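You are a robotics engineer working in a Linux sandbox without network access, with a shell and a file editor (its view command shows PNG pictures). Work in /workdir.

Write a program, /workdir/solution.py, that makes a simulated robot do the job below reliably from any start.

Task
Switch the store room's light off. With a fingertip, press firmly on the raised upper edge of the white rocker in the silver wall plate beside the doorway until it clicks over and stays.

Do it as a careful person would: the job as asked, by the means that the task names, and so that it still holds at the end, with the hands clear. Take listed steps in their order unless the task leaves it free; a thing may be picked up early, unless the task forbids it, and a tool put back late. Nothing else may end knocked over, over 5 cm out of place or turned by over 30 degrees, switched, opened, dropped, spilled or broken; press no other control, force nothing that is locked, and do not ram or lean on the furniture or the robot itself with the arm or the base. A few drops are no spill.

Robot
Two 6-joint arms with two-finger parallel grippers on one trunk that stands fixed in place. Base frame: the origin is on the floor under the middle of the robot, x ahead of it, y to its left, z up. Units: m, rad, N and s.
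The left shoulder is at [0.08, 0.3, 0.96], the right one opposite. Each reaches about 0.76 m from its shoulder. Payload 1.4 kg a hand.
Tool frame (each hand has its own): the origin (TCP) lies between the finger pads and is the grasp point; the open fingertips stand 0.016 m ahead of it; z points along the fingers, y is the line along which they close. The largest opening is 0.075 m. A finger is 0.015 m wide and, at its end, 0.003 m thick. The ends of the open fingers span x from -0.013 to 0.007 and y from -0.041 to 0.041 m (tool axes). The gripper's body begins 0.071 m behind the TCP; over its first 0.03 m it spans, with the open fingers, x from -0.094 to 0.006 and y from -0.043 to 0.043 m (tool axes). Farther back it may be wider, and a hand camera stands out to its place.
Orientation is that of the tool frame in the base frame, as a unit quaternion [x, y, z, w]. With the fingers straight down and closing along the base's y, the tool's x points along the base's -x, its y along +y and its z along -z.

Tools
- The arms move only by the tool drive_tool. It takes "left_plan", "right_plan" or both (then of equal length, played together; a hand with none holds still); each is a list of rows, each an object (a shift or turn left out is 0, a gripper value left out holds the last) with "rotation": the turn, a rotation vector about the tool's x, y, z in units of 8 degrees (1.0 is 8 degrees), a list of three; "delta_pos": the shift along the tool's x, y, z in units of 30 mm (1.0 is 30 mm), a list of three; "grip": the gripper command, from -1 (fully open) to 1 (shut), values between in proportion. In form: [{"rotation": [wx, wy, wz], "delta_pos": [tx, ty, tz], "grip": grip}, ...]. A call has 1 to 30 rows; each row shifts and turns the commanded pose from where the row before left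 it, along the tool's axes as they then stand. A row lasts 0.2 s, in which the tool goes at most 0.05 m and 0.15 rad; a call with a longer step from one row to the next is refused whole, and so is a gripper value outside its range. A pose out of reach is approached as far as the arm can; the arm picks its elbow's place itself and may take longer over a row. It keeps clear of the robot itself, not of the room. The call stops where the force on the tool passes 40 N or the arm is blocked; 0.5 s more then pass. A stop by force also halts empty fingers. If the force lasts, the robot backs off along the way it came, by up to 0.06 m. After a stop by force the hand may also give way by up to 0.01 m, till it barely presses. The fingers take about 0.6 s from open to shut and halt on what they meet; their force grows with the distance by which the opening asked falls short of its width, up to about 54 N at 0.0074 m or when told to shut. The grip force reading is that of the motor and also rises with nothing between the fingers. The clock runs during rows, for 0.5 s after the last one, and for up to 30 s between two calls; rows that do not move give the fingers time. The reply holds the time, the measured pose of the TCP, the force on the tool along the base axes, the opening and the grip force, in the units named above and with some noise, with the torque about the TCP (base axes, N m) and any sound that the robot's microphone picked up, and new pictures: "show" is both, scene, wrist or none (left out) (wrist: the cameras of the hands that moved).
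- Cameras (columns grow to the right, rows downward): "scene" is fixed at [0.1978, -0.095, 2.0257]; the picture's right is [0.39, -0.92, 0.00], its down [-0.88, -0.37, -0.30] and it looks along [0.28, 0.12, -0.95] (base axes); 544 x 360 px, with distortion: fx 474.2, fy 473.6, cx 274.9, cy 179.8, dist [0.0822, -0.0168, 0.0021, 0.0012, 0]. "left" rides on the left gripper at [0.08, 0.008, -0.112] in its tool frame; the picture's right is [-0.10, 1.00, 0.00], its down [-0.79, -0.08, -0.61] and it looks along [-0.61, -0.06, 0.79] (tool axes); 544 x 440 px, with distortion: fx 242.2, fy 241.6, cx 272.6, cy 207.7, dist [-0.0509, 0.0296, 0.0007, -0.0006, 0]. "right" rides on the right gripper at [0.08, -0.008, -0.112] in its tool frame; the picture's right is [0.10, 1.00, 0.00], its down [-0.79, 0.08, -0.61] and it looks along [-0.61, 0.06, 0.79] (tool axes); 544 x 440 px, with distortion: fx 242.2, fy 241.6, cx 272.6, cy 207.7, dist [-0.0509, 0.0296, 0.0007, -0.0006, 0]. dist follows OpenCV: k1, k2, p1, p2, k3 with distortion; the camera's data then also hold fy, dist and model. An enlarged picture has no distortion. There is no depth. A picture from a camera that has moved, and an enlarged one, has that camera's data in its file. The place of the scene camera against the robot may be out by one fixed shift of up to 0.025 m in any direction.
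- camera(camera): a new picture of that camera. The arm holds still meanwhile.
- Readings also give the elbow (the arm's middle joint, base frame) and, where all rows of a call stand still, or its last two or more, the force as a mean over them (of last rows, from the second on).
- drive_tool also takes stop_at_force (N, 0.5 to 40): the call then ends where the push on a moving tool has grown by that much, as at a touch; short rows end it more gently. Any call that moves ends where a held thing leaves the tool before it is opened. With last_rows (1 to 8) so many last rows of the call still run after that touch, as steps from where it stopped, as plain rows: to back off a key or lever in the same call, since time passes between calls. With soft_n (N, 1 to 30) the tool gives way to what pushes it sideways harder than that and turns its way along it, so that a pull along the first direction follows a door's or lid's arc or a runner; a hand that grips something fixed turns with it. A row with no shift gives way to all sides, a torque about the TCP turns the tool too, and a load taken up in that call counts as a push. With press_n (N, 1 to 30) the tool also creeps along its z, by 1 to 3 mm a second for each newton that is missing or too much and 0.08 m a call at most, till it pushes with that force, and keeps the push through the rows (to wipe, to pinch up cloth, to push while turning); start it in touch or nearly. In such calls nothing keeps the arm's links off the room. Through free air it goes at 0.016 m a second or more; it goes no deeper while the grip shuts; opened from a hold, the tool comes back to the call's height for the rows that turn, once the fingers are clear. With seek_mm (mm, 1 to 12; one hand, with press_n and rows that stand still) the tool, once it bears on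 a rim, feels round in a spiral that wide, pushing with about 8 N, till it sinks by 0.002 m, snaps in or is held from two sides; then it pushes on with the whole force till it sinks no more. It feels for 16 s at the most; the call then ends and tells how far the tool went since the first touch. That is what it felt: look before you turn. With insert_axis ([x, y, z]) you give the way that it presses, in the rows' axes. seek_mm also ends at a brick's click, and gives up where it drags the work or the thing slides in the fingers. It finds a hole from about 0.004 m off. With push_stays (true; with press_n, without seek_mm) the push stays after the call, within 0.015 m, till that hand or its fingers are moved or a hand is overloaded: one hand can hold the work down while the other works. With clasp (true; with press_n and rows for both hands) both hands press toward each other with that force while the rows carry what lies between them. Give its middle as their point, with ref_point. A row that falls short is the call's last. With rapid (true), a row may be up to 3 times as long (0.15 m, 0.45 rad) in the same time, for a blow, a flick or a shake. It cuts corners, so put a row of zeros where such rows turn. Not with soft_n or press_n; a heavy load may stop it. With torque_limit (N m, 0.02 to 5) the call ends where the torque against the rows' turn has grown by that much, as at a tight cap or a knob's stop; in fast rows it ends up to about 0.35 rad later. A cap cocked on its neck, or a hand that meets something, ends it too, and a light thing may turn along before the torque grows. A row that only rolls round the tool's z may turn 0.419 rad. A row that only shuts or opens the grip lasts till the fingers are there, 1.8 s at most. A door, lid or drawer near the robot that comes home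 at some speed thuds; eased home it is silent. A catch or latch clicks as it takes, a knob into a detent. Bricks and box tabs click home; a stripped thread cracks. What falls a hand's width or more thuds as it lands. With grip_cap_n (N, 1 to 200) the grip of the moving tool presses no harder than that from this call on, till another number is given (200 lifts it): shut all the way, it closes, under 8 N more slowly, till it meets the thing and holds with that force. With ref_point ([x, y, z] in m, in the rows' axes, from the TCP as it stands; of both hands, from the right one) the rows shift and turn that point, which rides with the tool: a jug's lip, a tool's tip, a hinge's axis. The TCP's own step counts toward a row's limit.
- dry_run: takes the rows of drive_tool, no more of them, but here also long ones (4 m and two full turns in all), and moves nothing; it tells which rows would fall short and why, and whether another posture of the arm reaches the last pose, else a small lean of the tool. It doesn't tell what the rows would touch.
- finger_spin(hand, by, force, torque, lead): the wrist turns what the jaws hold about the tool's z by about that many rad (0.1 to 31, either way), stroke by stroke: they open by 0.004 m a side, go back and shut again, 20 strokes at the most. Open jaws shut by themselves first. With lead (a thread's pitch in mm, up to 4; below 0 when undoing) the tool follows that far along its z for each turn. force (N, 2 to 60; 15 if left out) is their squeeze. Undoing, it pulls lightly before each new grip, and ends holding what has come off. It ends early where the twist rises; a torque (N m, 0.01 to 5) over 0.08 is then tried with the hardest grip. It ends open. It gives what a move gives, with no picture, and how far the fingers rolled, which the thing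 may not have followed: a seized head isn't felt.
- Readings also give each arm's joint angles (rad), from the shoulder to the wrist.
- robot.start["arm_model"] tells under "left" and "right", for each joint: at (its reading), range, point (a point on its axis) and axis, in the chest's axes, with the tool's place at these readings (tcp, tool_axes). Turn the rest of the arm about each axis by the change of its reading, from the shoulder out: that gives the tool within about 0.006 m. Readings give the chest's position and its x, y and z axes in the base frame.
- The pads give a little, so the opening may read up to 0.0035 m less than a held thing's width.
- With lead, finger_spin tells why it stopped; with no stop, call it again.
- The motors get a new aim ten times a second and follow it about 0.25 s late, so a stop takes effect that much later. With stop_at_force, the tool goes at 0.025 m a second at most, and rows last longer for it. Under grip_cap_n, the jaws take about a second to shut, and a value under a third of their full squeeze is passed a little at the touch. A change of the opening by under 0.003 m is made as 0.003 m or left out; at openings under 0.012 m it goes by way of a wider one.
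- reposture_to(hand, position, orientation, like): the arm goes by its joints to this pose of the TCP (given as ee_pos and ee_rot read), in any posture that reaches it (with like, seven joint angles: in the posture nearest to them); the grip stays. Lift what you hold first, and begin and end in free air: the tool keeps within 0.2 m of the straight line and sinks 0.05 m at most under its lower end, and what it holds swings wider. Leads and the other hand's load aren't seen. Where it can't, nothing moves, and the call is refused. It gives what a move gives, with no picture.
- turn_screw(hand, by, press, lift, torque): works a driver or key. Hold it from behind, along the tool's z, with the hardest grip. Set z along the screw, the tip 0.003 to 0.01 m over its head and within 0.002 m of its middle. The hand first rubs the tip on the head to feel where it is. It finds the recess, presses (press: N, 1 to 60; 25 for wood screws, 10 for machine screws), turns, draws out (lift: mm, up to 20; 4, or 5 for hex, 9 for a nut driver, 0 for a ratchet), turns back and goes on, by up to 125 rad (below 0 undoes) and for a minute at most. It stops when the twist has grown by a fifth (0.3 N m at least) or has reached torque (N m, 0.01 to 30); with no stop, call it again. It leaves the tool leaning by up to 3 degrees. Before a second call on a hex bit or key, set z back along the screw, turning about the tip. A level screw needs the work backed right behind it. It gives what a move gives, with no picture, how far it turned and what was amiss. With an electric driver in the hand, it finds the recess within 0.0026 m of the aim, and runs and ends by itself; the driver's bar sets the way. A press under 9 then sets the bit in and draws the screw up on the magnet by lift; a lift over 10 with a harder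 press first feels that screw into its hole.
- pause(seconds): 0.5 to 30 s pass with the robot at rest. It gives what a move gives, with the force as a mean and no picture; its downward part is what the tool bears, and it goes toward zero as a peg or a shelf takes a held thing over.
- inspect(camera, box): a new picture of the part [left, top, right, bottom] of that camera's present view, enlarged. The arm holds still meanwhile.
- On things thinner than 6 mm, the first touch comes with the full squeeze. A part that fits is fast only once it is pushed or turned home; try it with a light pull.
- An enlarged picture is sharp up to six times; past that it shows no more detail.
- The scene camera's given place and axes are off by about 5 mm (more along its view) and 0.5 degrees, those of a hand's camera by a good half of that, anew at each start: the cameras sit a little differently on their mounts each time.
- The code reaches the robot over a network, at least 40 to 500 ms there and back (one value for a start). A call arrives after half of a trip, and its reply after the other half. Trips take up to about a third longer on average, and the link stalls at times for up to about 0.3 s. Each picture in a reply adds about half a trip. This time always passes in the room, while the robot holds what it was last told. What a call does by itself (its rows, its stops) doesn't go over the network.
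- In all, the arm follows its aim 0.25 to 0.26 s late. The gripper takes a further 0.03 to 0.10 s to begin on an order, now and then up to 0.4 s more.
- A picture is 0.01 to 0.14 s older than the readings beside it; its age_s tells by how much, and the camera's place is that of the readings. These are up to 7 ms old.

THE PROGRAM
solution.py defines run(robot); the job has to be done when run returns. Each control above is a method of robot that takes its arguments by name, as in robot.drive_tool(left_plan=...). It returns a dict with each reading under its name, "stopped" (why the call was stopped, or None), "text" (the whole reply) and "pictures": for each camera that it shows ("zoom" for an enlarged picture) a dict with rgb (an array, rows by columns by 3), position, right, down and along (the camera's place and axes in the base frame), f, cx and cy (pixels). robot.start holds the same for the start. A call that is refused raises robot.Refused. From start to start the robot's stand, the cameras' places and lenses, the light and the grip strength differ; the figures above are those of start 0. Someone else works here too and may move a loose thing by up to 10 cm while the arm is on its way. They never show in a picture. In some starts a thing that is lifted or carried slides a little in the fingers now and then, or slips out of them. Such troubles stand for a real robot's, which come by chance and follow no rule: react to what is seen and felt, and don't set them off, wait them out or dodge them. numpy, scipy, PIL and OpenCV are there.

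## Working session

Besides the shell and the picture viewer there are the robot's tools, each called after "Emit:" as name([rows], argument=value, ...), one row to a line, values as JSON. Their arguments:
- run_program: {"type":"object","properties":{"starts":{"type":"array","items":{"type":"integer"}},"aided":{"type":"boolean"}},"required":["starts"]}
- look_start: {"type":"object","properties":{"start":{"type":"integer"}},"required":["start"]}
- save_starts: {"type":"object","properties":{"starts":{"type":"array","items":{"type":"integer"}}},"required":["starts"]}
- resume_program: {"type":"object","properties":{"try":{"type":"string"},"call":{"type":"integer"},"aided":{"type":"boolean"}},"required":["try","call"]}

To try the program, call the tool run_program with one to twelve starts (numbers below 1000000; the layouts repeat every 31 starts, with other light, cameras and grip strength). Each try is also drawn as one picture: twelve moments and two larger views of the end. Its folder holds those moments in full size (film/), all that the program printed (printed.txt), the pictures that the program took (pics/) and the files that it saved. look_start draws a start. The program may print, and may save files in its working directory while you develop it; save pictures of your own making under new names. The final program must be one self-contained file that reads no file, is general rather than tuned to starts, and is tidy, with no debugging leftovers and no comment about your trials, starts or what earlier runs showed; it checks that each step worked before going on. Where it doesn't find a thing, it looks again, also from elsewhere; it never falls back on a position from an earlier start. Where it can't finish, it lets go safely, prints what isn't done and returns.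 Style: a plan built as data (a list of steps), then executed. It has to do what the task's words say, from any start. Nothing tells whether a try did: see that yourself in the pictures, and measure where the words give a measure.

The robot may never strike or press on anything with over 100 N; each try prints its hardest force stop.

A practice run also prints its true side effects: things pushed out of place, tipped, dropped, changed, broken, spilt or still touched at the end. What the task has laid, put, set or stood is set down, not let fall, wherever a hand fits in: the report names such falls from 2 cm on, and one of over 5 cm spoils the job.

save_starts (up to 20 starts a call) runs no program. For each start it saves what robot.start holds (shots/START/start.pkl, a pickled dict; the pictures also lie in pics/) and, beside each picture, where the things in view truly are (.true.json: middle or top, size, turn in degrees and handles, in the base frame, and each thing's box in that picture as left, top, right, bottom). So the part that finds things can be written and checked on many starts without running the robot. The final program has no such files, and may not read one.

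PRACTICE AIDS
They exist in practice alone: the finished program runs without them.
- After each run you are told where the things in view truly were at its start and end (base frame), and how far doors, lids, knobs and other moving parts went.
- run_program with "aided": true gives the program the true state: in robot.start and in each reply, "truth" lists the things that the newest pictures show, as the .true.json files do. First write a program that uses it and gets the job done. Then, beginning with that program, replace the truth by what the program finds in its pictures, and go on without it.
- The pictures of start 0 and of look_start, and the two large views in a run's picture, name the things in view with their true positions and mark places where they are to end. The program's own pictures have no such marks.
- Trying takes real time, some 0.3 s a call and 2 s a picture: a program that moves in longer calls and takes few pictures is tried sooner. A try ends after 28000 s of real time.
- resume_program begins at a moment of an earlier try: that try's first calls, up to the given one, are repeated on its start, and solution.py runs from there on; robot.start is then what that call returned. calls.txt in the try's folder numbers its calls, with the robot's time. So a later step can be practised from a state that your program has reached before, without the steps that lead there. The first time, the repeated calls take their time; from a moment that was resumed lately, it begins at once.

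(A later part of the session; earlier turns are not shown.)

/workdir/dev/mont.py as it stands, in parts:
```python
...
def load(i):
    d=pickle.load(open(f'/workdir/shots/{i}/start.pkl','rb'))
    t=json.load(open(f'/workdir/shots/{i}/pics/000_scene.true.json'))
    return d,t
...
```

View /workdir/dev/m12.png

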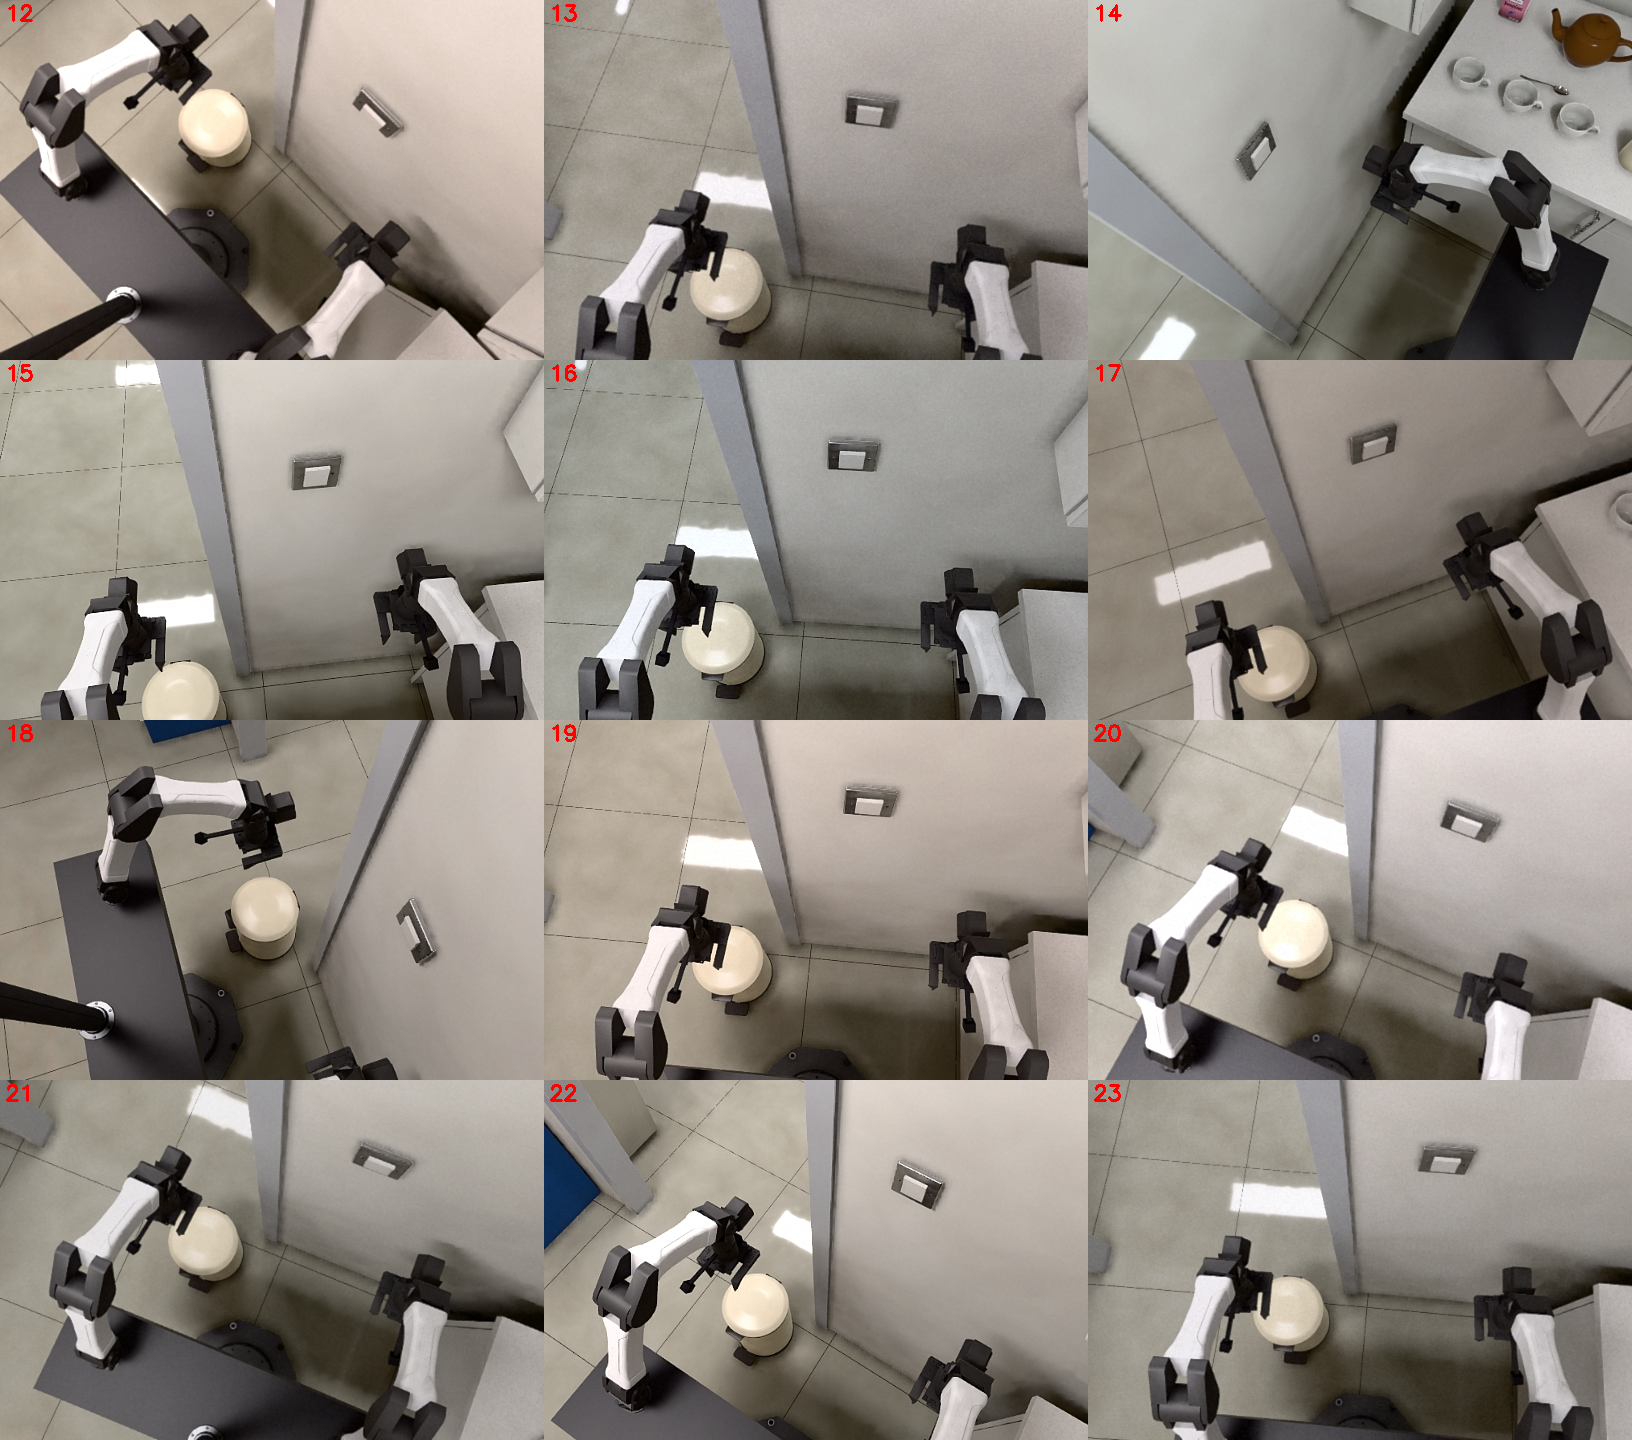

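```bash
cd /workdir; cat > solution.py <<'E'
import numpy as np, pickle
from scipy.spatial.transform import Rotation as Rot
np.set_printoptions(precision=4,suppress=True)
def pose(r,h='right'):
    return np.array(r[h+'_ee_pos']),Rot.from_quat(r[h+'_ee_rot']).as_matrix()
def rows_to(p0,R0,p1,R1,step=0.03,turn=0.12,grip=None):
    w=Rot.from_matrix(R0.T@R1).as_rotvec()
    n=int(max(1,np.ceil(np.linalg.norm(p1-p0)/step),np.ceil(np.linalg.norm(w)/turn)))
    rows=[];R=R0
    for i in range(n):
        row={'delta_pos':(R.T@(p1-p0)/n/0.03).tolist(),'rotation':(w/n/np.radians(8)).tolist()}
        if grip is not None: row['grip']=grip
        rows.append(row); R=R@Rot.from_rotvec(w/n).as_matrix()
    return rows
def aim(pitch,yaw=0):
    R=np.array([[0,0,1],[0,1,0],[-1,0,0.]])
    return Rot.from_euler('z',yaw,degrees=True).as_matrix()@Rot.from_euler('y',pitch,degrees=True).as_matrix()@R
def run(robot):
    r=robot.start; log=[]
    c=np.array([t for t in r['truth']['things'] if 'rocker' in t['name']][0]['centre']) if isinstance(r['truth'],dict) else np.array([t for t in r['truth'] if 'rocker' in t['name']][0]['centre'])
    print(c)
    z=robot.inspect(camera='scene',box=[330,65,410,130]); log.append(z)
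    p,R=pose(r)
    for tp,tR in [(np.array([0.36,-0.22,1.22]),aim(30,10)),(c+[-0.2,0,0],aim(20)),(c+[-0.12,0,0.018],aim(15)),(c+[-0.07,0,0.018],aim(15)),(c+[-0.045,0,0.018],aim(15))]:
        rows=rows_to(p,R,tp,tR,grip=1)
        print(robot.dry_run(right_plan=rows)['text'])
        r=robot.drive_tool(right_plan=rows+[{}],show='both'); log.append(r)
        print(r['text'])
        pm,Rm=pose(r)
        print('err',pm-tp,np.degrees(Rot.from_matrix(Rm@tR.T).as_rotvec()))
        p,R=tp,tR
    z=robot.inspect(camera='right',box=[190,60,370,240]); log.append(z); print(z['text'])
    print({k:v for k,v in z['pictures']['zoom'].items() if k!='rgb'}, z['pictures']['zoom']['rgb'].shape)
    for i in range(3):
        r=robot.drive_tool(right_plan=[{}]); print(pose(r)[0])
    r=robot.drive_tool(right_plan=[{'delta_pos':[0,0,0.1]}]*12,stop_at_force=10,show='both'); log.append(r); print(r['text']); print(r.keys())
    r=robot.drive_tool(right_plan=[{'delta_pos':[0,0,-0.5]}]*4,show='both'); log.append(r); print(r['text'])
    pickle.dump(log,open('log.pkl','wb'))
E
```

```text
(no output)
```

Emit:
run_program(starts=[0], aided=true)

```text
start 0: the program ran to its end; ended at 15 s after 17 calls; force stops 0; side effects: none; picture: runs/003_start0/film.png
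truly, at the start (base frame, m): second light switch rocker middle [0.586, -0.1, 1.293], turned to 7.0 degrees (shut -7.0, open 7.0)
truly, at the end (base frame, m): second light switch rocker middle [0.586, -0.1, 1.293], turned to 7.0 degrees (shut -7.0, open 7.0)
truly, parts that move: second light switch rocker turns from -7 (shut) to 7 (open) degrees: 7 at the start, 7 to 7 on the way, 7 at the end
nd cy of its own
{'position': array([ 0.3404, -0.1086,  1.2628]), 'right': array([-0.0238,  0.9957, -0.0899]), 'down': array([-0.3937,  0.0733,  0.9163]), 'along': array([0.919 , 0.0572, 0.3902]), 'f': 581.5, 'cx': 253.3, 'cy': 363.2, 'age_s': 0.019} (442, 544, 3)
[ 0.4686 -0.1008  1.3115]
[ 0.4686 -0.1008  1.3115]
[ 0.4687 -0.1008  1.3115]
t: 13.6
left_ee_pos: [0.3984, 0.2969, 0.8853]
left_ee_rot: [0.006, 1.0, -0.003, 0.003]
left_force: [0.1, -0.1, -0.3]
left_moment: [-0.02, 0.01, -0.01]
left_finger_gap: 0.075
left_grip_force: 0.0
left_joint angles: [0.007, 0.466, 0.0, 1.627, 1.044, 1.564, -0.005]
left_elbow: [0.198, 0.2989, 1.196]
right_ee_pos: [0.4823, -0.1009, 1.3037]
right_ee_rot: [0.001, 0.794, -0.001, 0.608]
right_force: [-1.2, 0.4, -0.5]
right_moment: [-0.05, 0.06, -0.08]
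right_finger_gap: 0.0
right_grip_force: 41.4
right_joint angles: [0.63, 0.49, 0.0, 0.264, 1.141, 2.178, 0.188]
right_elbow: [0.1761, -0.2149, 1.1931]
right hand out of reach, approached as far as the arm can: row 6 (row 6: the arm can't take that pose from this posture; short by 0.004 m and 0.0 rad)
right joints allow a turn about the tool's z of: [0.175, 0.0]
chest position: [-0.0001, 0.0001, 0.9598]
chest axes: [[1.0, 0.0, 0.0], [0.0, 1.0, 0.0], [0.0, 0.0, 1.0]]
dict_keys(['stopped', 'text', 't', 'left_ee_pos', 'left_ee_rot', 'left_force', 'left_moment', 'left_finger_gap', 'left_grip_force', 'left_joint angles', 'left_elbow', 'right_ee_pos', 'right_ee_rot', 'right_force', 'right_moment', 'right_finger_gap', 'right_grip_force', 'right_joint angles', 'right_elbow', 'right hand out of reach, approached as far as the arm can', "right joints allow a turn about the tool's z of", 'chest position', 'chest axes', 'truth', 'pictures'])
t: 15.2
left_ee_pos: [0.3984, 0.2968, 0.8853]
left_ee_rot: [0.006, 1.0, -0.003, 0.003]
left_force: [-0.1, -0.8, 0.2]
left_moment: [0.01, 0.01, -0.02]
left_finger_gap: 0.075
left_grip_force: 0.1
left_joint angles: [0.007, 0.466, 0.0, 1.627, 1.044, 1.564, -0.005]
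left_elbow: [0.198, 0.2989, 1.196]
right_ee_pos: [0.4307, -0.0986, 1.3207]
right_ee_rot: [-0.001, 0.791, 0.003, 0.612]
right_force: [2.1, 1.1, 3.2]
right_moment: [0.03, -0.02, 0.09]
right_finger_gap: 0.0
right_grip_force: 41.8
right_joint angles: [0.737, 0.312, 0.0, 0.454, 1.138, 2.272, 0.223]
right_elbow: [0.1349, -0.2321, 1.2111]
right joints allow a turn about the tool's z of: [1.745, -2.269]
chest position: [-0.0001, 0.0001, 0.9598]
chest axes: [[1.0, 0.0, 0.0], [0.0, 1.0, 0.0], [0.0, 0.0, 1.0]]
```

```bash
cd /workdir; ls -R runs/003_start0; grep -v '^left\|^chest' runs/003_start0/printed.txt | head -150; cat runs/003_start0/calls.txt
```

```text
runs/003_start0:
calls.txt
film
film.png
log.pkl
pics
printed.txt
solution.py

runs/003_start0/film:
00_0s.png
01_3s.png
02_3s.png
03_5s.png
04_7s.png
05_8s.png
06_8s.png
07_9s.png
08_14s.png
09_15s.png
10_15s.png
11_15s.png

runs/003_start0/pics:
000_left.json
000_left.png
000_right.json
000_right.png
000_scene.json
000_scene.png
001_zoom.json
001_zoom.png
003_right.json
003_right.png
003_scene.json
003_scene.png
005_right.json
005_right.png
005_scene.json
005_scene.png
007_right.json
007_right.png
007_scene.json
007_scene.png
009_right.json
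009_right.png
009_scene.json
009_scene.png
011_right.json
011_right.png
011_scene.json
011_scene.png
012_zoom.json
012_zoom.png
016_right.json
016_right.png
016_scene.json
016_scene.png
017_right.json
017_right.png
017_scene.json
017_scene.png
[ 0.586 -0.1    1.293]
every row is in reach
t: 3.5
right_ee_pos: [0.3628, -0.22, 1.2163]
right_ee_rot: [-0.076, 0.865, 0.044, 0.494]
right_force: [2.5, 1.8, 5.1]
right_moment: [-0.05, 0.09, -0.05]
right_finger_gap: 0.0
right_grip_force: 41.6
right_joint angles: [0.309, -0.312, 0.0, 1.41, 1.011, 1.686, 0.068]
right_elbow: [0.002, -0.319, 1.2108]
right joints allow a turn about the tool's z of: [2.094, -2.094]
err [ 0.0028  0.     -0.0037] [-0.0348  0.5357  0.0764]
every row is in reach
t: 5.5
right_ee_pos: [0.3857, -0.0992, 1.2958]
right_ee_rot: [-0.002, 0.819, 0.005, 0.574]
right_force: [-1.4, -2.9, -6.0]
right_moment: [0.01, -0.03, 0.02]
right_finger_gap: 0.0
right_grip_force: 41.4
right_joint angles: [0.824, 0.161, 0.0, 0.684, 1.21, 2.321, 0.351]
right_elbow: [0.102, -0.254, 1.2209]
right joints allow a turn about the tool's z of: [1.745, -2.443]
err [-0.0003  0.0008  0.0028] [ 0.3378 -0.0497  0.5163]
every row is in reach
t: 7.1
right_ee_pos: [0.4634, -0.0997, 1.3139]
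right_ee_rot: [0.002, 0.79, 0.003, 0.613]
right_force: [-2.0, -1.1, -2.2]
right_moment: [0.05, -0.09, -0.05]
right_finger_gap: 0.0
right_grip_force: 41.9
right_joint angles: [0.667, 0.428, 0.0, 0.319, 1.138, 2.21, 0.199]
right_elbow: [0.162, -0.22, 1.2]
right joints allow a turn about the tool's z of: [1.745, 0.0]
err [-0.0026  0.0003  0.0029] [ 0.4123 -0.6193  0.0275]
right hand would fall short: row 1, 2 (row 1: the arm can't take that pose from this posture; short by 0.024 m and 0.0 rad; no clear posture reaches the last pose from here; it does with the tool turned by [0.052, -0.192, 0.175] rad about the base axes)
t: 8.1
right_ee_pos: [0.4647, -0.0992, 1.3128]
right_ee_rot: [0.002, 0.791, 0.003, 0.612]
right_force: [-2.3, 0.0, -1.7]
right_moment: [0.08, -0.11, -0.08]
right_finger_gap: 0.0
right_grip_force: 41.7
right_joint angles: [0.665, 0.438, 0.0, 0.305, 1.145, 2.21, 0.199]
right_elbow: [0.164, -0.218, 1.1991]
right hand out of reach, approached as far as the arm can: row 1 (row 1: the arm can't take that pose from this posture; short by 0.023 m and 0.0 rad)
right joints allow a turn about the tool's z of: [1.745, 0.0]
err [-0.0513  0.0008  0.0018] [ 0.4122 -0.4585  0.0275]
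right hand would fall short: row 1 (row 1: the arm can't take that pose from this posture; short by 0.022 m and 0.0 rad; no clear posture reaches the last pose from here; it does with the tool turned by [0.052, -0.192, 0.175] rad about the base axes)
t: 9.1
right_ee_pos: [0.4686, -0.1008, 1.3115]
right_ee_rot: [0.002, 0.791, 0.002, 0.612]
right_force: [-0.1, 0.4, -0.6]
right_moment: [0.03, -0.03, -0.04]
right_finger_gap: 0.0
right_grip_force: 41.1
right_joint angles: [0.654, 0.452, 0.0, 0.288, 1.148, 2.201, 0.195]
right_elbow: [0.1669, -0.218, 1.1971]
right hand out of reach, approached as far as the arm can: row 1 (row 1: the arm can't take that pose from this posture; short by 0.02 m and 0.0 rad)
right joints allow a turn about the tool's z of: [1.745, 0.0]
err [-0.0724 -0.0008  0.0005] [ 0.3213 -0.4585 -0.0423]
2.40 times; it has an f, cx and cy of its own
{'position': array([ 0.3404, -0.1086,  1.2628]), 'right': array([-0.0238,  0.9957, -0.0899]), 'down': array([-0.3937,  0.0733,  0.9163]), 'along': array([0.919 , 0.0572, 0.3902]), 'f': 581.5, 'cx': 253.3, 'cy': 363.2, 'age_s': 0.019} (442, 544, 3)
[ 0.4686 -0.1008  1.3115]
[ 0.4686 -0.1008  1.3115]
[ 0.4687 -0.1008  1.3115]
t: 13.6
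right_ee_pos: [0.4823, -0.1009, 1.3037]
right_ee_rot: [0.001, 0.794, -0.001, 0.608]
right_force: [-1.2, 0.4, -0.5]
right_moment: [-0.05, 0.06, -0.08]
right_finger_gap: 0.0
right_grip_force: 41.4
right_joint angles: [0.63, 0.49, 0.0, 0.264, 1.141, 2.178, 0.188]
right_elbow: [0.1761, -0.2149, 1.1931]
right hand out of reach, approached as far as the arm can: row 6 (row 6: the arm can't take that pose from this posture; short by 0.004 m and 0.0 rad)
right joints allow a turn about the tool's z of: [0.175, 0.0]
dict_keys(['stopped', 'text', 't', 'left_ee_pos', 'left_ee_rot', 'left_force', 'left_moment', 'left_finger_gap', 'left_grip_force', 'left_joint angles', 'left_elbow', 'right_ee_pos', 'right_ee_rot', 'right_force', 'right_moment', 'right_finger_gap', 'right_grip_force', 'right_joint angles', 'right_elbow', 'right hand out of reach, approached as far as the arm can', "right joints allow a turn about the tool's z of", 'chest position', 'chest axes', 'truth', 'pictures'])
t: 15.2
right_ee_pos: [0.4307, -0.0986, 1.3207]
right_ee_rot: [-0.001, 0.791, 0.003, 0.612]
right_force: [2.1, 1.1, 3.2]
right_moment: [0.03, -0.02, 0.09]
right_finger_gap: 0.0
right_grip_force: 41.8
right_joint angles: [0.737, 0.312, 0.0, 0.454, 1.138, 2.272, 0.223]
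right_elbow: [0.1349, -0.2321, 1.2111]
right joints allow a turn about the tool's z of: [1.745, -2.269]
1 0.1 s inspect
2 0.2 s dry_run
3 3.5 s drive_tool
4 3.7 s dry_run
5 5.5 s drive_tool
6 5.7 s dry_run
7 7.1 s drive_tool
8 7.3 s dry_run
9 8.1 s drive_tool
10 8.3 s dry_run
11 9.1 s drive_tool
12 9.3 s inspect
13 10.2 s drive_tool
14 11.0 s drive_tool
15 11.8 s drive_tool
16 13.6 s drive_tool
17 15.2 s drive_tool
```

View /workdir/runs/003_start0/film.png

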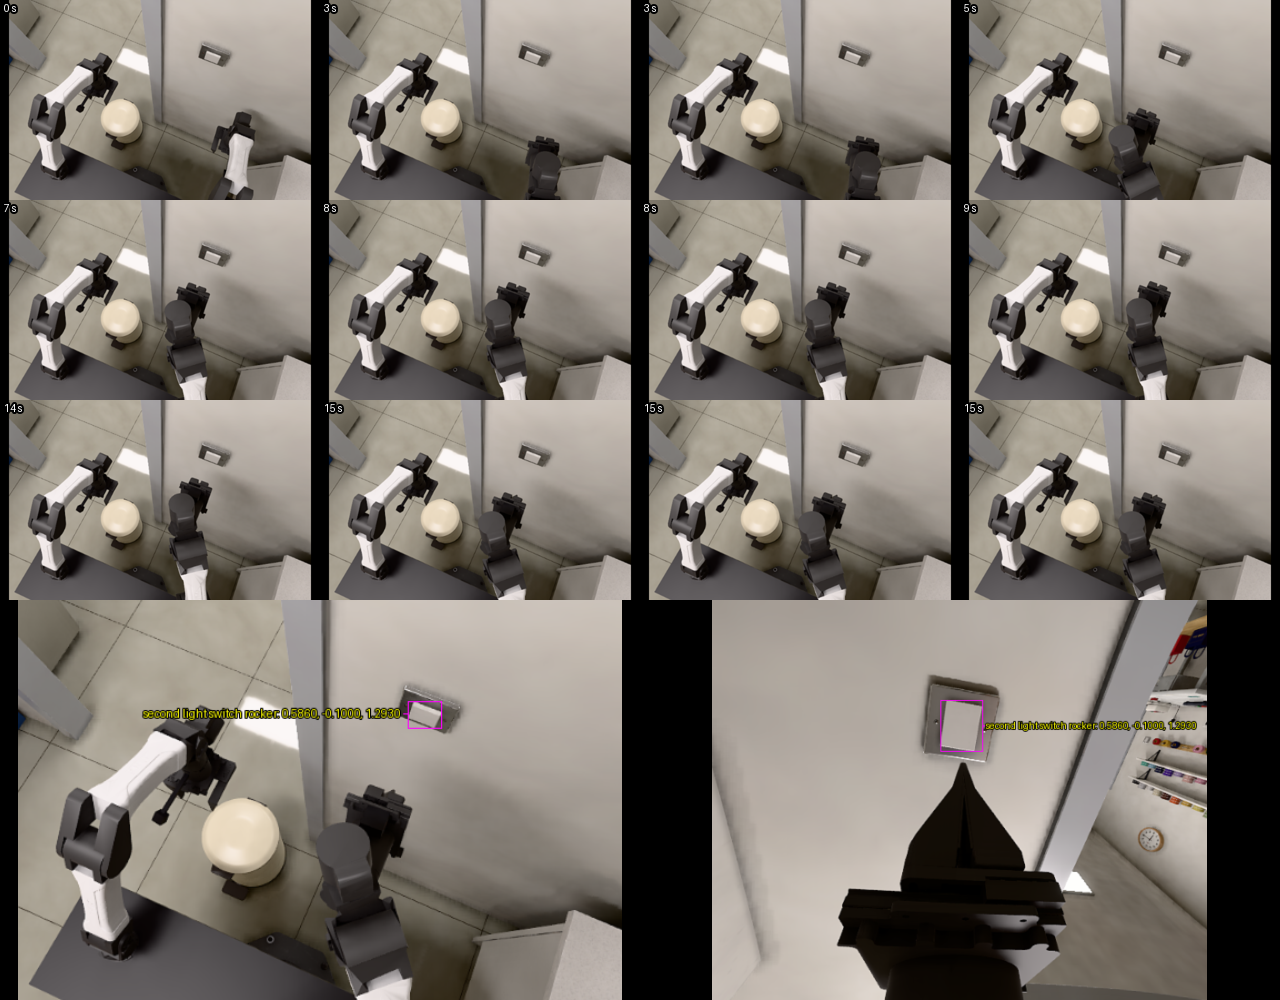

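```bash
cd /workdir; cat > dev/kin.py <<'E'
import numpy as np,pickle
from scipy.spatial.transform import Rotation as Rot
from scipy.optimize import least_squares
np.set_printoptions(precision=3,suppress=True,linewidth=160)
d=pickle.load(open('/workdir/shots/0/start.pkl','rb'))
def fk(m,q,pts=False):
    R=np.eye(3);t=np.zeros(3);P=[]
    for a,p,ax,qq in zip(m['at'],m['point'],m['axis'],q):
        p=np.array(p);ax=np.array(ax);P.append(R@p+t+[0,0,.96])
        if not ax.any(): continue
        Rj=Rot.from_rotvec(ax/np.linalg.norm(ax)*(qq-a)).as_matrix()
        t=R@(p-Rj@p)+t;R=R@Rj
    out=R@np.array(m['tcp'])+t+[0,0,.96],R@np.array(m['tool_axes']).T
    return (*out,np.array(P)) if pts else out
def aim(pitch,yaw=0,roll=0):
    R=np.array([[0,0,1],[0,1,0],[-1,0,0.]])
    return Rot.from_euler('ZYX',[yaw,pitch,roll],degrees=True).as_matrix()@R
def ik(m,p,R,q0=None):
    idx=[0,1,3,4,5,6];rg=np.array(m['range'])[idx]
    def full(x): q=np.zeros(7);q[idx]=x;return q
    def f(x):
        a,b=fk(m,full(x));return np.r_[a-p,0.3*Rot.from_matrix(b@R.T).as_rotvec()]
    s=least_squares(f,np.array([0.4,0.3,0.9,0.3,1.7,0]) if q0 is None else q0[idx],bounds=(rg[:,0],rg[:,1]))
    return full(s.x),np.linalg.norm(s.fun)
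if __name__=='__main__':
    m=d['arm_model']['right']
    print(fk(m,[0.63, 0.49, 0.0, 0.264, 1.141, 2.178, 0.188]))
    for tip in ([0.586,-0.1,1.312],[0.636,-0.1,1.312],[0.636,-0.05,1.312],[0.66,-0.05,1.312]):
        print(tip)
        for yaw in (0,10,20):
            for pitch in (0,-10,-20,-30,-40):
                R=aim(pitch,yaw);p=np.array(tip)-0.016*R[:,2]
                q,e=ik(m,p,R)
                print('  ',yaw,pitch,q,round(e,4))
E
python dev/kin.py
```

```text
(array([ 0.482, -0.101,  1.303]), array([[-0.262,  0.002,  0.965],
       [-0.001,  1.   , -0.002],
       [-0.965, -0.001, -0.262]]))
[0.586, -0.1, 1.312]
   0 0 [ 0.527  0.401  0.     0.758  0.412  2.098 -0.   ] 0.0
   0 -10 [ 0.533  0.255  0.     1.176 -0.063  2.095 -0.102] 0.0
   0 -20 [ 0.532  0.22   0.     1.413 -0.462  2.068 -0.199] 0.0
   0 -30 [ 0.524  0.252  0.     1.549 -0.819  2.019 -0.281] 0.0
   0 -40 [ 0.509  0.334  0.     1.605 -1.133  1.954 -0.345] 0.0
   10 0 [ 0.452  0.331  0.     0.861  0.379  1.849 -0.   ] 0.0
   10 -10 [ 0.456  0.201  0.     1.238 -0.05   1.848 -0.05 ] 0.0
   10 -20 [ 0.455  0.167  0.     1.467 -0.425  1.834 -0.098] 0.0
   10 -30 [ 0.451  0.197  0.     1.605 -0.772  1.809 -0.141] 0.0
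   10 -40 [ 0.442  0.281  0.     1.664 -1.09   1.775 -0.175] 0.0
   20 0 [ 0.37   0.306  0.     0.895  0.369  1.592 -0.   ] 0.0
   20 -10 [ 0.37   0.181  0.     1.26  -0.045  1.592 -0.004] 0.0
   20 -20 [ 0.37   0.147  0.     1.487 -0.412  1.591 -0.007] 0.0
   20 -30 [ 0.37   0.177  0.     1.625 -0.755  1.589 -0.011] 0.0
   20 -40 [ 0.369  0.261  0.     1.685 -1.074  1.587 -0.013] 0.0
[0.636, -0.1, 1.312]
   0 0 [ 0.469  0.724  0.     0.24   0.588  2.036 -0.007] 0.0087
   0 -10 [ 0.475  0.47   0.     0.872  0.033  2.038 -0.089] 0.0
   0 -20 [ 0.474  0.407  0.     1.161 -0.386  2.014 -0.174] 0.0
   0 -30 [ 0.468  0.43   0.     1.306 -0.739  1.972 -0.247] 0.0
   0 -40 [ 0.456  0.508  0.     1.353 -1.042  1.915 -0.305] 0.0
   10 0 [ 0.401  0.706  0.     0.24   0.619  1.797 -0.001] 0.003
   10 -10 [ 0.404  0.411  0.     0.955  0.026  1.797 -0.041] 0.0
   10 -20 [ 0.404  0.355  0.     1.225 -0.367  1.786 -0.08 ] 0.0
   10 -30 [ 0.4    0.379  0.     1.368 -0.711  1.766 -0.114] 0.0
   10 -40 [ 0.394  0.459  0.     1.417 -1.015  1.739 -0.143] 0.0
   20 0 [ 0.328  0.7    0.     0.24   0.628  1.55  -0.   ] 0.0012
   20 -10 [0.328 0.394 0.    0.978 0.024 1.55  0.004] 0.0
   20 -20 [ 0.328  0.34   0.     1.243 -0.362  1.551  0.007] 0.0
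   20 -30 [ 0.328  0.364  0.     1.386 -0.703  1.553  0.01 ] 0.0
   20 -40 [ 0.329  0.444  0.     1.436 -1.007  1.555  0.013] 0.0
[0.636, -0.05, 1.312]
   0 0 [ 0.564  0.764  0.     0.24   0.518  2.123 -0.022] 0.0222
   0 -10 [ 0.571  0.642  0.     0.594  0.128  2.133 -0.111] 0.0
   0 -20 [ 0.57   0.532  0.     0.981 -0.35   2.103 -0.216] 0.0
   0 -30 [ 0.563  0.546  0.     1.14  -0.713  2.051 -0.306] 0.0
   0 -40 [ 0.55   0.621  0.     1.183 -1.01   1.983 -0.375] 0.0
   10 0 [ 0.503  0.742  0.     0.24   0.559  1.894 -0.008] 0.0148
   10 -10 [ 0.507  0.538  0.     0.761  0.087  1.898 -0.06 ] 0.0
   10 -20 [ 0.506  0.458  0.     1.082 -0.336  1.882 -0.117] 0.0
   10 -30 [ 0.502  0.475  0.     1.234 -0.685  1.853 -0.168] 0.0
   10 -40 [ 0.493  0.552  0.     1.279 -0.984  1.813 -0.209] 0.0
   20 0 [ 0.434  0.732  0.     0.24   0.578  1.655 -0.002] 0.0113
   20 -10 [ 0.435  0.497  0.     0.824  0.075  1.656 -0.015] 0.0
   20 -20 [ 0.435  0.425  0.     1.125 -0.329  1.652 -0.03 ] 0.0
   20 -30 [ 0.434  0.443  0.     1.274 -0.672  1.644 -0.043] 0.0
   20 -40 [ 0.432  0.522  0.     1.32  -0.971  1.634 -0.053] 0.0
[0.66, -0.05, 1.312]
   0 0 [ 0.536  0.797  0.     0.24   0.464  2.088 -0.031] 0.0341
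   0 -10 [ 0.544  0.844  0.     0.24   0.272  2.101 -0.109] 0.0061
   0 -20 [ 0.544  0.654  0.     0.782 -0.267  2.079 -0.204] 0.0
   0 -30 [ 0.537  0.65   0.     0.972 -0.642  2.03  -0.289] 0.0
   0 -40 [ 0.525  0.722  0.     1.014 -0.935  1.965 -0.356] 0.0
   10 0 [ 0.477  0.777  0.     0.24   0.503  1.865 -0.013] 0.0269
   10 -10 [ 0.482  0.733  0.     0.421  0.234  1.874 -0.055] 0.0
   10 -20 [ 0.482  0.569  0.     0.909 -0.272  1.859 -0.108] 0.0
   10 -30 [ 0.477  0.575  0.     1.08  -0.628  1.832 -0.155] 0.0
   10 -40 [ 0.47   0.65   0.     1.123 -0.922  1.796 -0.193] 0.0
   20 0 [ 0.412  0.768  0.     0.24   0.519  1.633 -0.002] 0.0236
   20 -10 [ 0.413  0.661  0.     0.55   0.185  1.634 -0.011] 0.0
   20 -20 [ 0.413  0.535  0.     0.958 -0.273  1.631 -0.022] 0.0
   20 -30 [ 0.412  0.544  0.     1.123 -0.621  1.626 -0.032] 0.0
   20 -40 [ 0.411  0.62   0.     1.166 -0.915  1.618 -0.04 ] 0.0
```

View /workdir/runs/003_start0/pics/012_zoom.png

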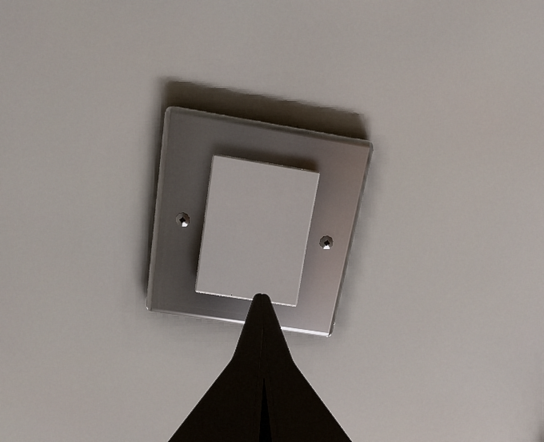

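View /workdir/runs/003_start0/pics/001_zoom.png

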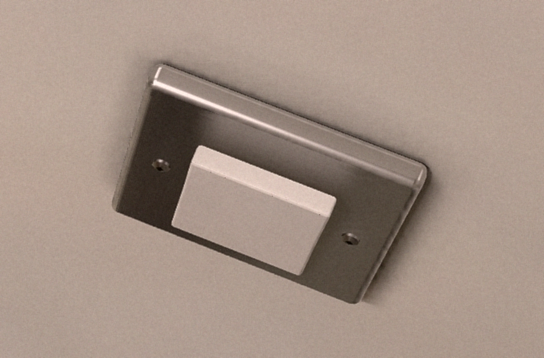

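```bash
cd /workdir; cat > solution.py <<'E'
import numpy as np, pickle
from scipy.spatial.transform import Rotation as Rot
np.set_printoptions(precision=4,suppress=True)
def pose(r,h='right'):
    return np.array(r[h+'_ee_pos']),Rot.from_quat(r[h+'_ee_rot']).as_matrix()
def rows_to(p0,R0,p1,R1,step=0.03,turn=0.12,grip=None):
    w=Rot.from_matrix(R0.T@R1).as_rotvec()
    n=int(max(1,np.ceil(np.linalg.norm(p1-p0)/step),np.ceil(np.linalg.norm(w)/turn)))
    rows=[];R=R0
    for i in range(n):
        row={'delta_pos':(R.T@(p1-p0)/n/0.03).tolist(),'rotation':(w/n/np.radians(8)).tolist()}
        if grip is not None: row['grip']=grip
        rows.append(row); R=R@Rot.from_rotvec(w/n).as_matrix()
    return rows
def aim(pitch,yaw=0):
    R=np.array([[0,0,1],[0,1,0],[-1,0,0.]])
    return Rot.from_euler('z',yaw,degrees=True).as_matrix()@Rot.from_euler('y',pitch,degrees=True).as_matrix()@R
def show(r):
    print(' | '.join(l for l in r['text'].split('\n') if not l.startswith(('left','chest','right_elbow','right joints','right_finger','right_grip'))), r['stopped'])
def zoom(robot,r,c,half):
    p=r['pictures']['right']; d=c-p['position']; z=d@p['along']
    u=p['cx']+p['f']*d@p['right']/z; v=p['cy']+p['f']*d@p['down']/z; h=half*p['f']/z
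    return robot.inspect(camera='right',box=[int(max(0,u-h)),int(max(0,v-h*.8)),int(min(544,u+h)),int(min(440,v+h*.8))])
def run(robot):
    r=robot.start; log=[r]
    c=np.array([t for t in (r['truth']['things'] if isinstance(r['truth'],dict) else r['truth']) if 'rocker' in t['name']][0]['centre'])
    p,R=pose(r)
    P=aim(-18,12); tip=c+[-0.005,0,0.019]-0.016*P[:,2]
    for tp,tR in [(np.array([0.36,-0.2,1.27]),aim(10,15)),(c+[-0.18,0,0.02],aim(10,10)),(tip+[-0.10,0,0],P),(tip+[-0.06,0,0],P),(tip+[-0.03,0,0],P)]:
        rows=rows_to(p,R,tp,tR,grip=1)
        r=robot.drive_tool(right_plan=rows+[{}],show='both'); log.append(r); show(r)
        pm,Rm=pose(r)
        print('err',pm-tp,np.degrees(Rot.from_matrix(Rm@tR.T).as_rotvec()))
        p,R=tp,tR
        log.append(zoom(robot,r,c,0.09))
    for i in range(14):
        r=robot.drive_tool(right_plan=rows_to(p,R,p+[0.004,0,0],R,step=0.002)+[{},{}],stop_at_force=20,show='wrist'); log.append(r); show(r)
        p=p+[0.004,0,0]; print('cmd',p, [t.get('now') for t in (r['truth']['things'] if isinstance(r['truth'],dict) else r['truth'])])
        if r['stopped'] or 'click' in r['text']: break
    r=robot.drive_tool(right_plan=rows_to(p,R,p+[-0.06,0,0],R),show='both'); log.append(r); show(r)
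    log.append(zoom(robot,r,c,0.09))
    p=p+[-0.06,0,0]
    r=robot.drive_tool(right_plan=rows_to(p,R,c+[-0.18,0,0.02],aim(10,10)),show='both'); log.append(r); show(r)
    log.append(zoom(robot,r,c,0.09))
    pickle.dump(log,open('log.pkl','wb'))
E
```

```text
(no output)
```

Emit:
run_program(starts=[1], aided=true)

```text
start 1: the program ran to its end; ended at 43 s after 28 calls; force stops 0; side effects: none; picture: runs/004_start1/film.png
truly, at the start (base frame, m): second light switch rocker middle [0.636, -0.05, 1.293], turned to 7.0 degrees (shut -7.0, open 7.0); teacup middle [0.43, -0.65, 0.941], turned -180.0 degrees; teacup middle [0.28, -0.65, 0.941], turned -180.0 degrees; teacup middle [0.13, -0.65, 0.941], turned -180.0 degrees
truly, at the end (base frame, m): second light switch rocker middle [0.636, -0.05, 1.293], turned to 7.0 degrees (shut -7.0, open 7.0)
truly, parts that move: second light switch rocker turns from -7 (shut) to 7 (open) degrees: 7 at the start, 7 to 7 on the way, 7 at the end
 angles: [0.501, 0.428, 0.0, 1.082, -0.276, 1.852, -0.099] None
cmd [ 0.6181 -0.0532  1.3071] [7.0]
t: 29.8 | right_ee_pos: [0.618, -0.0553, 1.31] | right_ee_rot: [-0.06, 0.582, 0.082, 0.807] | right_force: [-5.1, -2.2, -2.7] | right_mean force: [-5.93, -2.42, -3.82] | right_moment: [0.01, -0.09, -0.09] | right_joint angles: [0.494, 0.44, 0.0, 1.065, -0.269, 1.847, -0.098] None
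cmd [ 0.6221 -0.0532  1.3071] [7.0]
t: 31.7 | right_ee_pos: [0.6219, -0.0549, 1.3104] | right_ee_rot: [-0.06, 0.582, 0.081, 0.807] | right_force: [-4.9, -1.9, -4.1] | right_mean force: [-7.15, -2.85, -4.38] | right_moment: [-0.02, -0.04, -0.1] | right_joint angles: [0.49, 0.459, 0.0, 1.035, -0.258, 1.841, -0.096] None
cmd [ 0.6261 -0.0532  1.3071] [7.0]
t: 33.6 | right_ee_pos: [0.6257, -0.0553, 1.3114] | right_ee_rot: [-0.061, 0.581, 0.082, 0.807] | right_force: [-4.5, -2.0, -3.2] | right_mean force: [-6.23, -2.47, -3.64] | right_moment: [0.01, -0.05, -0.07] | right_joint angles: [0.485, 0.476, 0.0, 1.007, -0.248, 1.838, -0.094] None
cmd [ 0.6301 -0.0532  1.3071] [7.0]
t: 35.5 | right_ee_pos: [0.6293, -0.0554, 1.3105] | right_ee_rot: [-0.061, 0.581, 0.082, 0.807] | right_force: [-5.2, -1.4, -3.6] | right_mean force: [-7.19, -3.21, -4.74] | right_moment: [-0.03, -0.01, -0.09] | right_joint angles: [0.482, 0.492, 0.0, 0.986, -0.241, 1.834, -0.094] None
cmd [ 0.6341 -0.0532  1.3071] [7.0]
t: 37.3 | right_ee_pos: [0.6334, -0.0547, 1.3109] | right_ee_rot: [-0.061, 0.581, 0.081, 0.808] | right_force: [-5.5, -2.3, -3.1] | right_mean force: [-8.02, -3.27, -5.27] | right_moment: [-0.01, -0.05, -0.09] | right_joint angles: [0.48, 0.513, 0.0, 0.955, -0.232, 1.831, -0.093] None
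cmd [ 0.6381 -0.0532  1.3071] [7.0]
t: 39.2 | right_ee_pos: [0.6378, -0.0551, 1.3095] | right_ee_rot: [-0.06, 0.582, 0.08, 0.807] | right_force: [-5.7, -2.0, -3.1] | right_mean force: [-6.6, -2.79, -4.1] | right_moment: [-0.01, -0.06, -0.07] | right_joint angles: [0.475, 0.531, 0.0, 0.927, -0.22, 1.827, -0.091] None
cmd [ 0.6421 -0.0532  1.3071] [7.0]
t: 40.4 | right_ee_pos: [0.5841, -0.0547, 1.3043] | right_ee_rot: [-0.063, 0.586, 0.087, 0.803] | right_force: [7.7, 3.1, 5.0] | right_moment: [0.0, 0.11, 0.11] | right_joint angles: [0.531, 0.298, 0.0, 1.276, -0.33, 1.873, -0.098] None
t: 42.8 | right_ee_pos: [0.4559, -0.0529, 1.3145] | right_ee_rot: [-0.068, 0.76, 0.057, 0.644] | right_force: [-3.0, -4.3, -7.9] | right_moment: [-0.02, -0.07, 0.06] | right_joint angles: [0.737, 0.229, 0.0, 0.771, 0.766, 2.121, 0.103] None
```

```bash
cd /workdir; cut -c1-260 runs/004_start1/printed.txt | head -30; ls runs/004_start1/pics/*.png; python - <<'E'
import cv2,numpy as np,glob
fs=sorted(glob.glob('/workdir/runs/004_start1/pics/*_right.png'))[1:]
z=sorted(glob.glob('/workdir/runs/004_start1/pics/*_zoom.png'))
sel=fs[:5]+[fs[9],fs[14],fs[18]]+z[:4]
ims=[cv2.resize(cv2.imread(f),(544,440)) for f in sel]
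for im,f in zip(ims,sel): cv2.putText(im,f[-13:],(5,20),0,0.6,(0,0,255),2)
cv2.imwrite('/workdir/dev/a.png',np.vstack([np.hstack(ims[i*4:i*4+4]) for i in range(3)]))
E
```

```text
t: 3.6 | right_ee_pos: [0.3597, -0.2001, 1.2653] | right_ee_rot: [-0.099, 0.764, 0.087, 0.632] | right_force: [0.7, -0.3, -0.6] | right_moment: [0.04, 0.08, 0.03] | right_joint angles: [0.374, -0.494, 0.0, 1.611, 0.644, 1.677, 0.028] None
err [-0.0003 -0.0001 -0.0047] [0.238  0.8344 0.1394]
t: 6.6 | right_ee_pos: [0.4563, -0.0523, 1.3147] | right_ee_rot: [-0.069, 0.761, 0.058, 0.643] | right_force: [-3.3, -2.9, -5.6] | right_moment: [0.03, -0.02, 0.05] | right_joint angles: [0.737, 0.234, 0.0, 0.761, 0.771, 2.119, 0.103] None
err [ 0.0003 -0.0023  0.0017] [ 0.0429 -0.3878  0.3396]
t: 9.1 | right_ee_pos: [0.513, -0.0542, 1.3134] | right_ee_rot: [-0.055, 0.582, 0.087, 0.807] | right_force: [0.5, 1.1, 2.8] | right_moment: [0.02, 0.04, -0.02] | right_joint angles: [0.637, 0.07, 0.0, 1.529, -0.38, 1.981, -0.133] None
err [-0.0031 -0.001   0.0063] [ 0.7985 -0.3186 -0.2122]
t: 11.0 | right_ee_pos: [0.5533, -0.0549, 1.3072] | right_ee_rot: [-0.061, 0.585, 0.081, 0.805] | right_force: [-6.0, -2.5, -4.5] | right_moment: [0.01, -0.05, -0.05] | right_joint angles: [0.576, 0.194, 0.0, 1.4, -0.36, 1.923, -0.124] None
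err [-0.0028 -0.0017  0.0001] [-0.1995 -0.0085 -0.3652]
t: 12.7 | right_ee_pos: [0.5827, -0.0545, 1.3088] | right_ee_rot: [-0.06, 0.583, 0.081, 0.806] | right_force: [-7.0, -3.3, -5.1] | right_moment: [0.01, -0.1, -0.03] | right_joint angles: [0.538, 0.3, 0.0, 1.264, -0.33, 1.887, -0.112] None
err [-0.0034 -0.0013  0.0017] [-0.0809 -0.2503 -0.428 ]
t: 15.1 | right_ee_pos: [0.586, -0.0541, 1.3099] | right_ee_rot: [-0.06, 0.582, 0.081, 0.807] | right_force: [-4.2, -1.8, -3.0] | right_mean force: [-5.45, -2.23, -3.75] | right_moment: [0.01, -0.05, -0.07] | right_joint angles: [0.532, 0.314, 0.0, 1.241, -0.3
cmd [ 0.5901 -0.0532  1.3071] [7.0]
t: 16.9 | right_ee_pos: [0.5909, -0.0543, 1.3105] | right_ee_rot: [-0.06, 0.582, 0.081, 0.807] | right_force: [-3.1, 0.3, -2.4] | right_mean force: [-4.2, -1.86, -2.78] | right_moment: [-0.02, -0.02, -0.08] | right_joint angles: [0.527, 0.333, 0.0, 1.215, -0.3
cmd [ 0.5941 -0.0532  1.3071] [7.0]
t: 18.7 | right_ee_pos: [0.5949, -0.0544, 1.3094] | right_ee_rot: [-0.06, 0.582, 0.081, 0.807] | right_force: [-3.7, -2.6, -2.7] | right_mean force: [-5.76, -2.59, -4.17] | right_moment: [-0.02, -0.07, -0.07] | right_joint angles: [0.522, 0.347, 0.0, 1.199, -0
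cmd [ 0.5981 -0.0532  1.3071] [7.0]
t: 20.6 | right_ee_pos: [0.5984, -0.0541, 1.3094] | right_ee_rot: [-0.06, 0.582, 0.081, 0.807] | right_force: [-4.5, -2.3, -2.0] | right_mean force: [-5.69, -2.05, -3.2] | right_moment: [0.0, -0.01, -0.08] | right_joint angles: [0.518, 0.361, 0.0, 1.182, -0.30
cmd [ 0.6021 -0.0532  1.3071] [7.0]
t: 22.4 | right_ee_pos: [0.6017, -0.0542, 1.3103] | right_ee_rot: [-0.061, 0.581, 0.082, 0.808] | right_force: [-4.5, -1.7, -3.0] | right_mean force: [-6.5, -2.42, -4.12] | right_moment: [0.01, -0.03, -0.12] | right_joint angles: [0.515, 0.375, 0.0, 1.159, -0.
cmd [ 0.6061 -0.0532  1.3071] [7.0]
t: 24.3 | right_ee_pos: [0.6059, -0.0538, 1.3103] | right_ee_rot: [-0.061, 0.581, 0.082, 0.808] | right_force: [-4.6, -2.0, -3.3] | right_mean force: [-4.56, -1.36, -3.19] | right_moment: [-0.05, -0.06, -0.06] | right_joint angles: [0.51, 0.393, 0.0, 1.133, -0
cmd [ 0.6101 -0.0532  1.3071] [7.0]
t: 26.2 | right_ee_pos: [0.6094, -0.0545, 1.3102] | right_ee_rot: [-0.06, 0.581, 0.081, 0.808] | right_force: [-5.3, -2.1, -4.0] | right_mean force: [-7.0, -2.79, -5.18] | right_moment: [-0.01, -0.08, -0.08] | right_joint angles: [0.504, 0.407, 0.0, 1.114, -0.
cmd [ 0.6141 -0.0532  1.3071] [7.0]
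t: 28.0 | right_ee_pos: [0.6144, -0.0541, 1.3106] | right_ee_rot: [-0.06, 0.581, 0.082, 0.807] | right_force: [-5.0, -2.0, -2.8] | right_mean force: [-6.53, -2.46, -4.27] | right_moment: [-0.05, -0.05, -0.09] | right_joint angles: [0.501, 0.428, 0.0, 1.082, -0
cmd [ 0.6181 -0.0532  1.3071] [7.0]
t: 29.8 | right_ee_pos: [0.618, -0.0553, 1.31] | right_ee_rot: [-0.06, 0.582, 0.082, 0.807] | right_force: [-5.1, -2.2, -2.7] | right_mean force: [-5.93, -2.42, -3.82] | right_moment: [0.01, -0.09, -0.09] | right_joint angles: [0.494, 0.44, 0.0, 1.065, -0.269,
cmd [ 0.6221 -0.0532  1.3071] [7.0]
t: 31.7 | right_ee_pos: [0.6219, -0.0549, 1.3104] | right_ee_rot: [-0.06, 0.582, 0.081, 0.807] | right_force: [-4.9, -1.9, -4.1] | right_mean force: [-7.15, -2.85, -4.38] | right_moment: [-0.02, -0.04, -0.1] | right_joint angles: [0.49, 0.459, 0.0, 1.035, -0.2
cmd [ 0.6261 -0.0532  1.3071] [7.0]
runs/004_start1/pics/000_left.png
runs/004_start1/pics/000_right.png
runs/004_start1/pics/000_scene.png
runs/004_start1/pics/001_right.png
runs/004_start1/pics/001_scene.png
runs/004_start1/pics/002_zoom.png
runs/004_start1/pics/003_right.png
runs/004_start1/pics/003_scene.png
runs/004_start1/pics/004_zoom.png
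runs/004_start1/pics/005_right.png
runs/004_start1/pics/005_scene.png
runs/004_start1/pics/006_zoom.png
runs/004_start1/pics/007_right.png
runs/004_start1/pics/007_scene.png
runs/004_start1/pics/008_zoom.png
runs/004_start1/pics/009_right.png
runs/004_start1/pics/009_scene.png
runs/004_start1/pics/010_zoom.png
runs/004_start1/pics/011_right.png
runs/004_start1/pics/012_right.png
runs/004_start1/pics/013_right.png
runs/004_start1/pics/015_right.png
runs/004_start1/pics/016_right.png
runs/004_start1/pics/017_right.png
runs/004_start1/pics/019_right.png
runs/004_start1/pics/020_right.png
runs/004_start1/pics/021_right.png
runs/004_start1/pics/023_right.png
runs/004_start1/pics/024_right.png
runs/004_start1/pics/025_right.png
runs/004_start1/pics/027_right.png
runs/004_start1/pics/028_right.png
runs/004_start1/pics/029_right.png
runs/004_start1/pics/029_scene.png
runs/004_start1/pics/030_zoom.png
runs/004_start1/pics/031_right.png
runs/004_start1/pics/031_scene.png
runs/004_start1/pics/032_zoom.png
```

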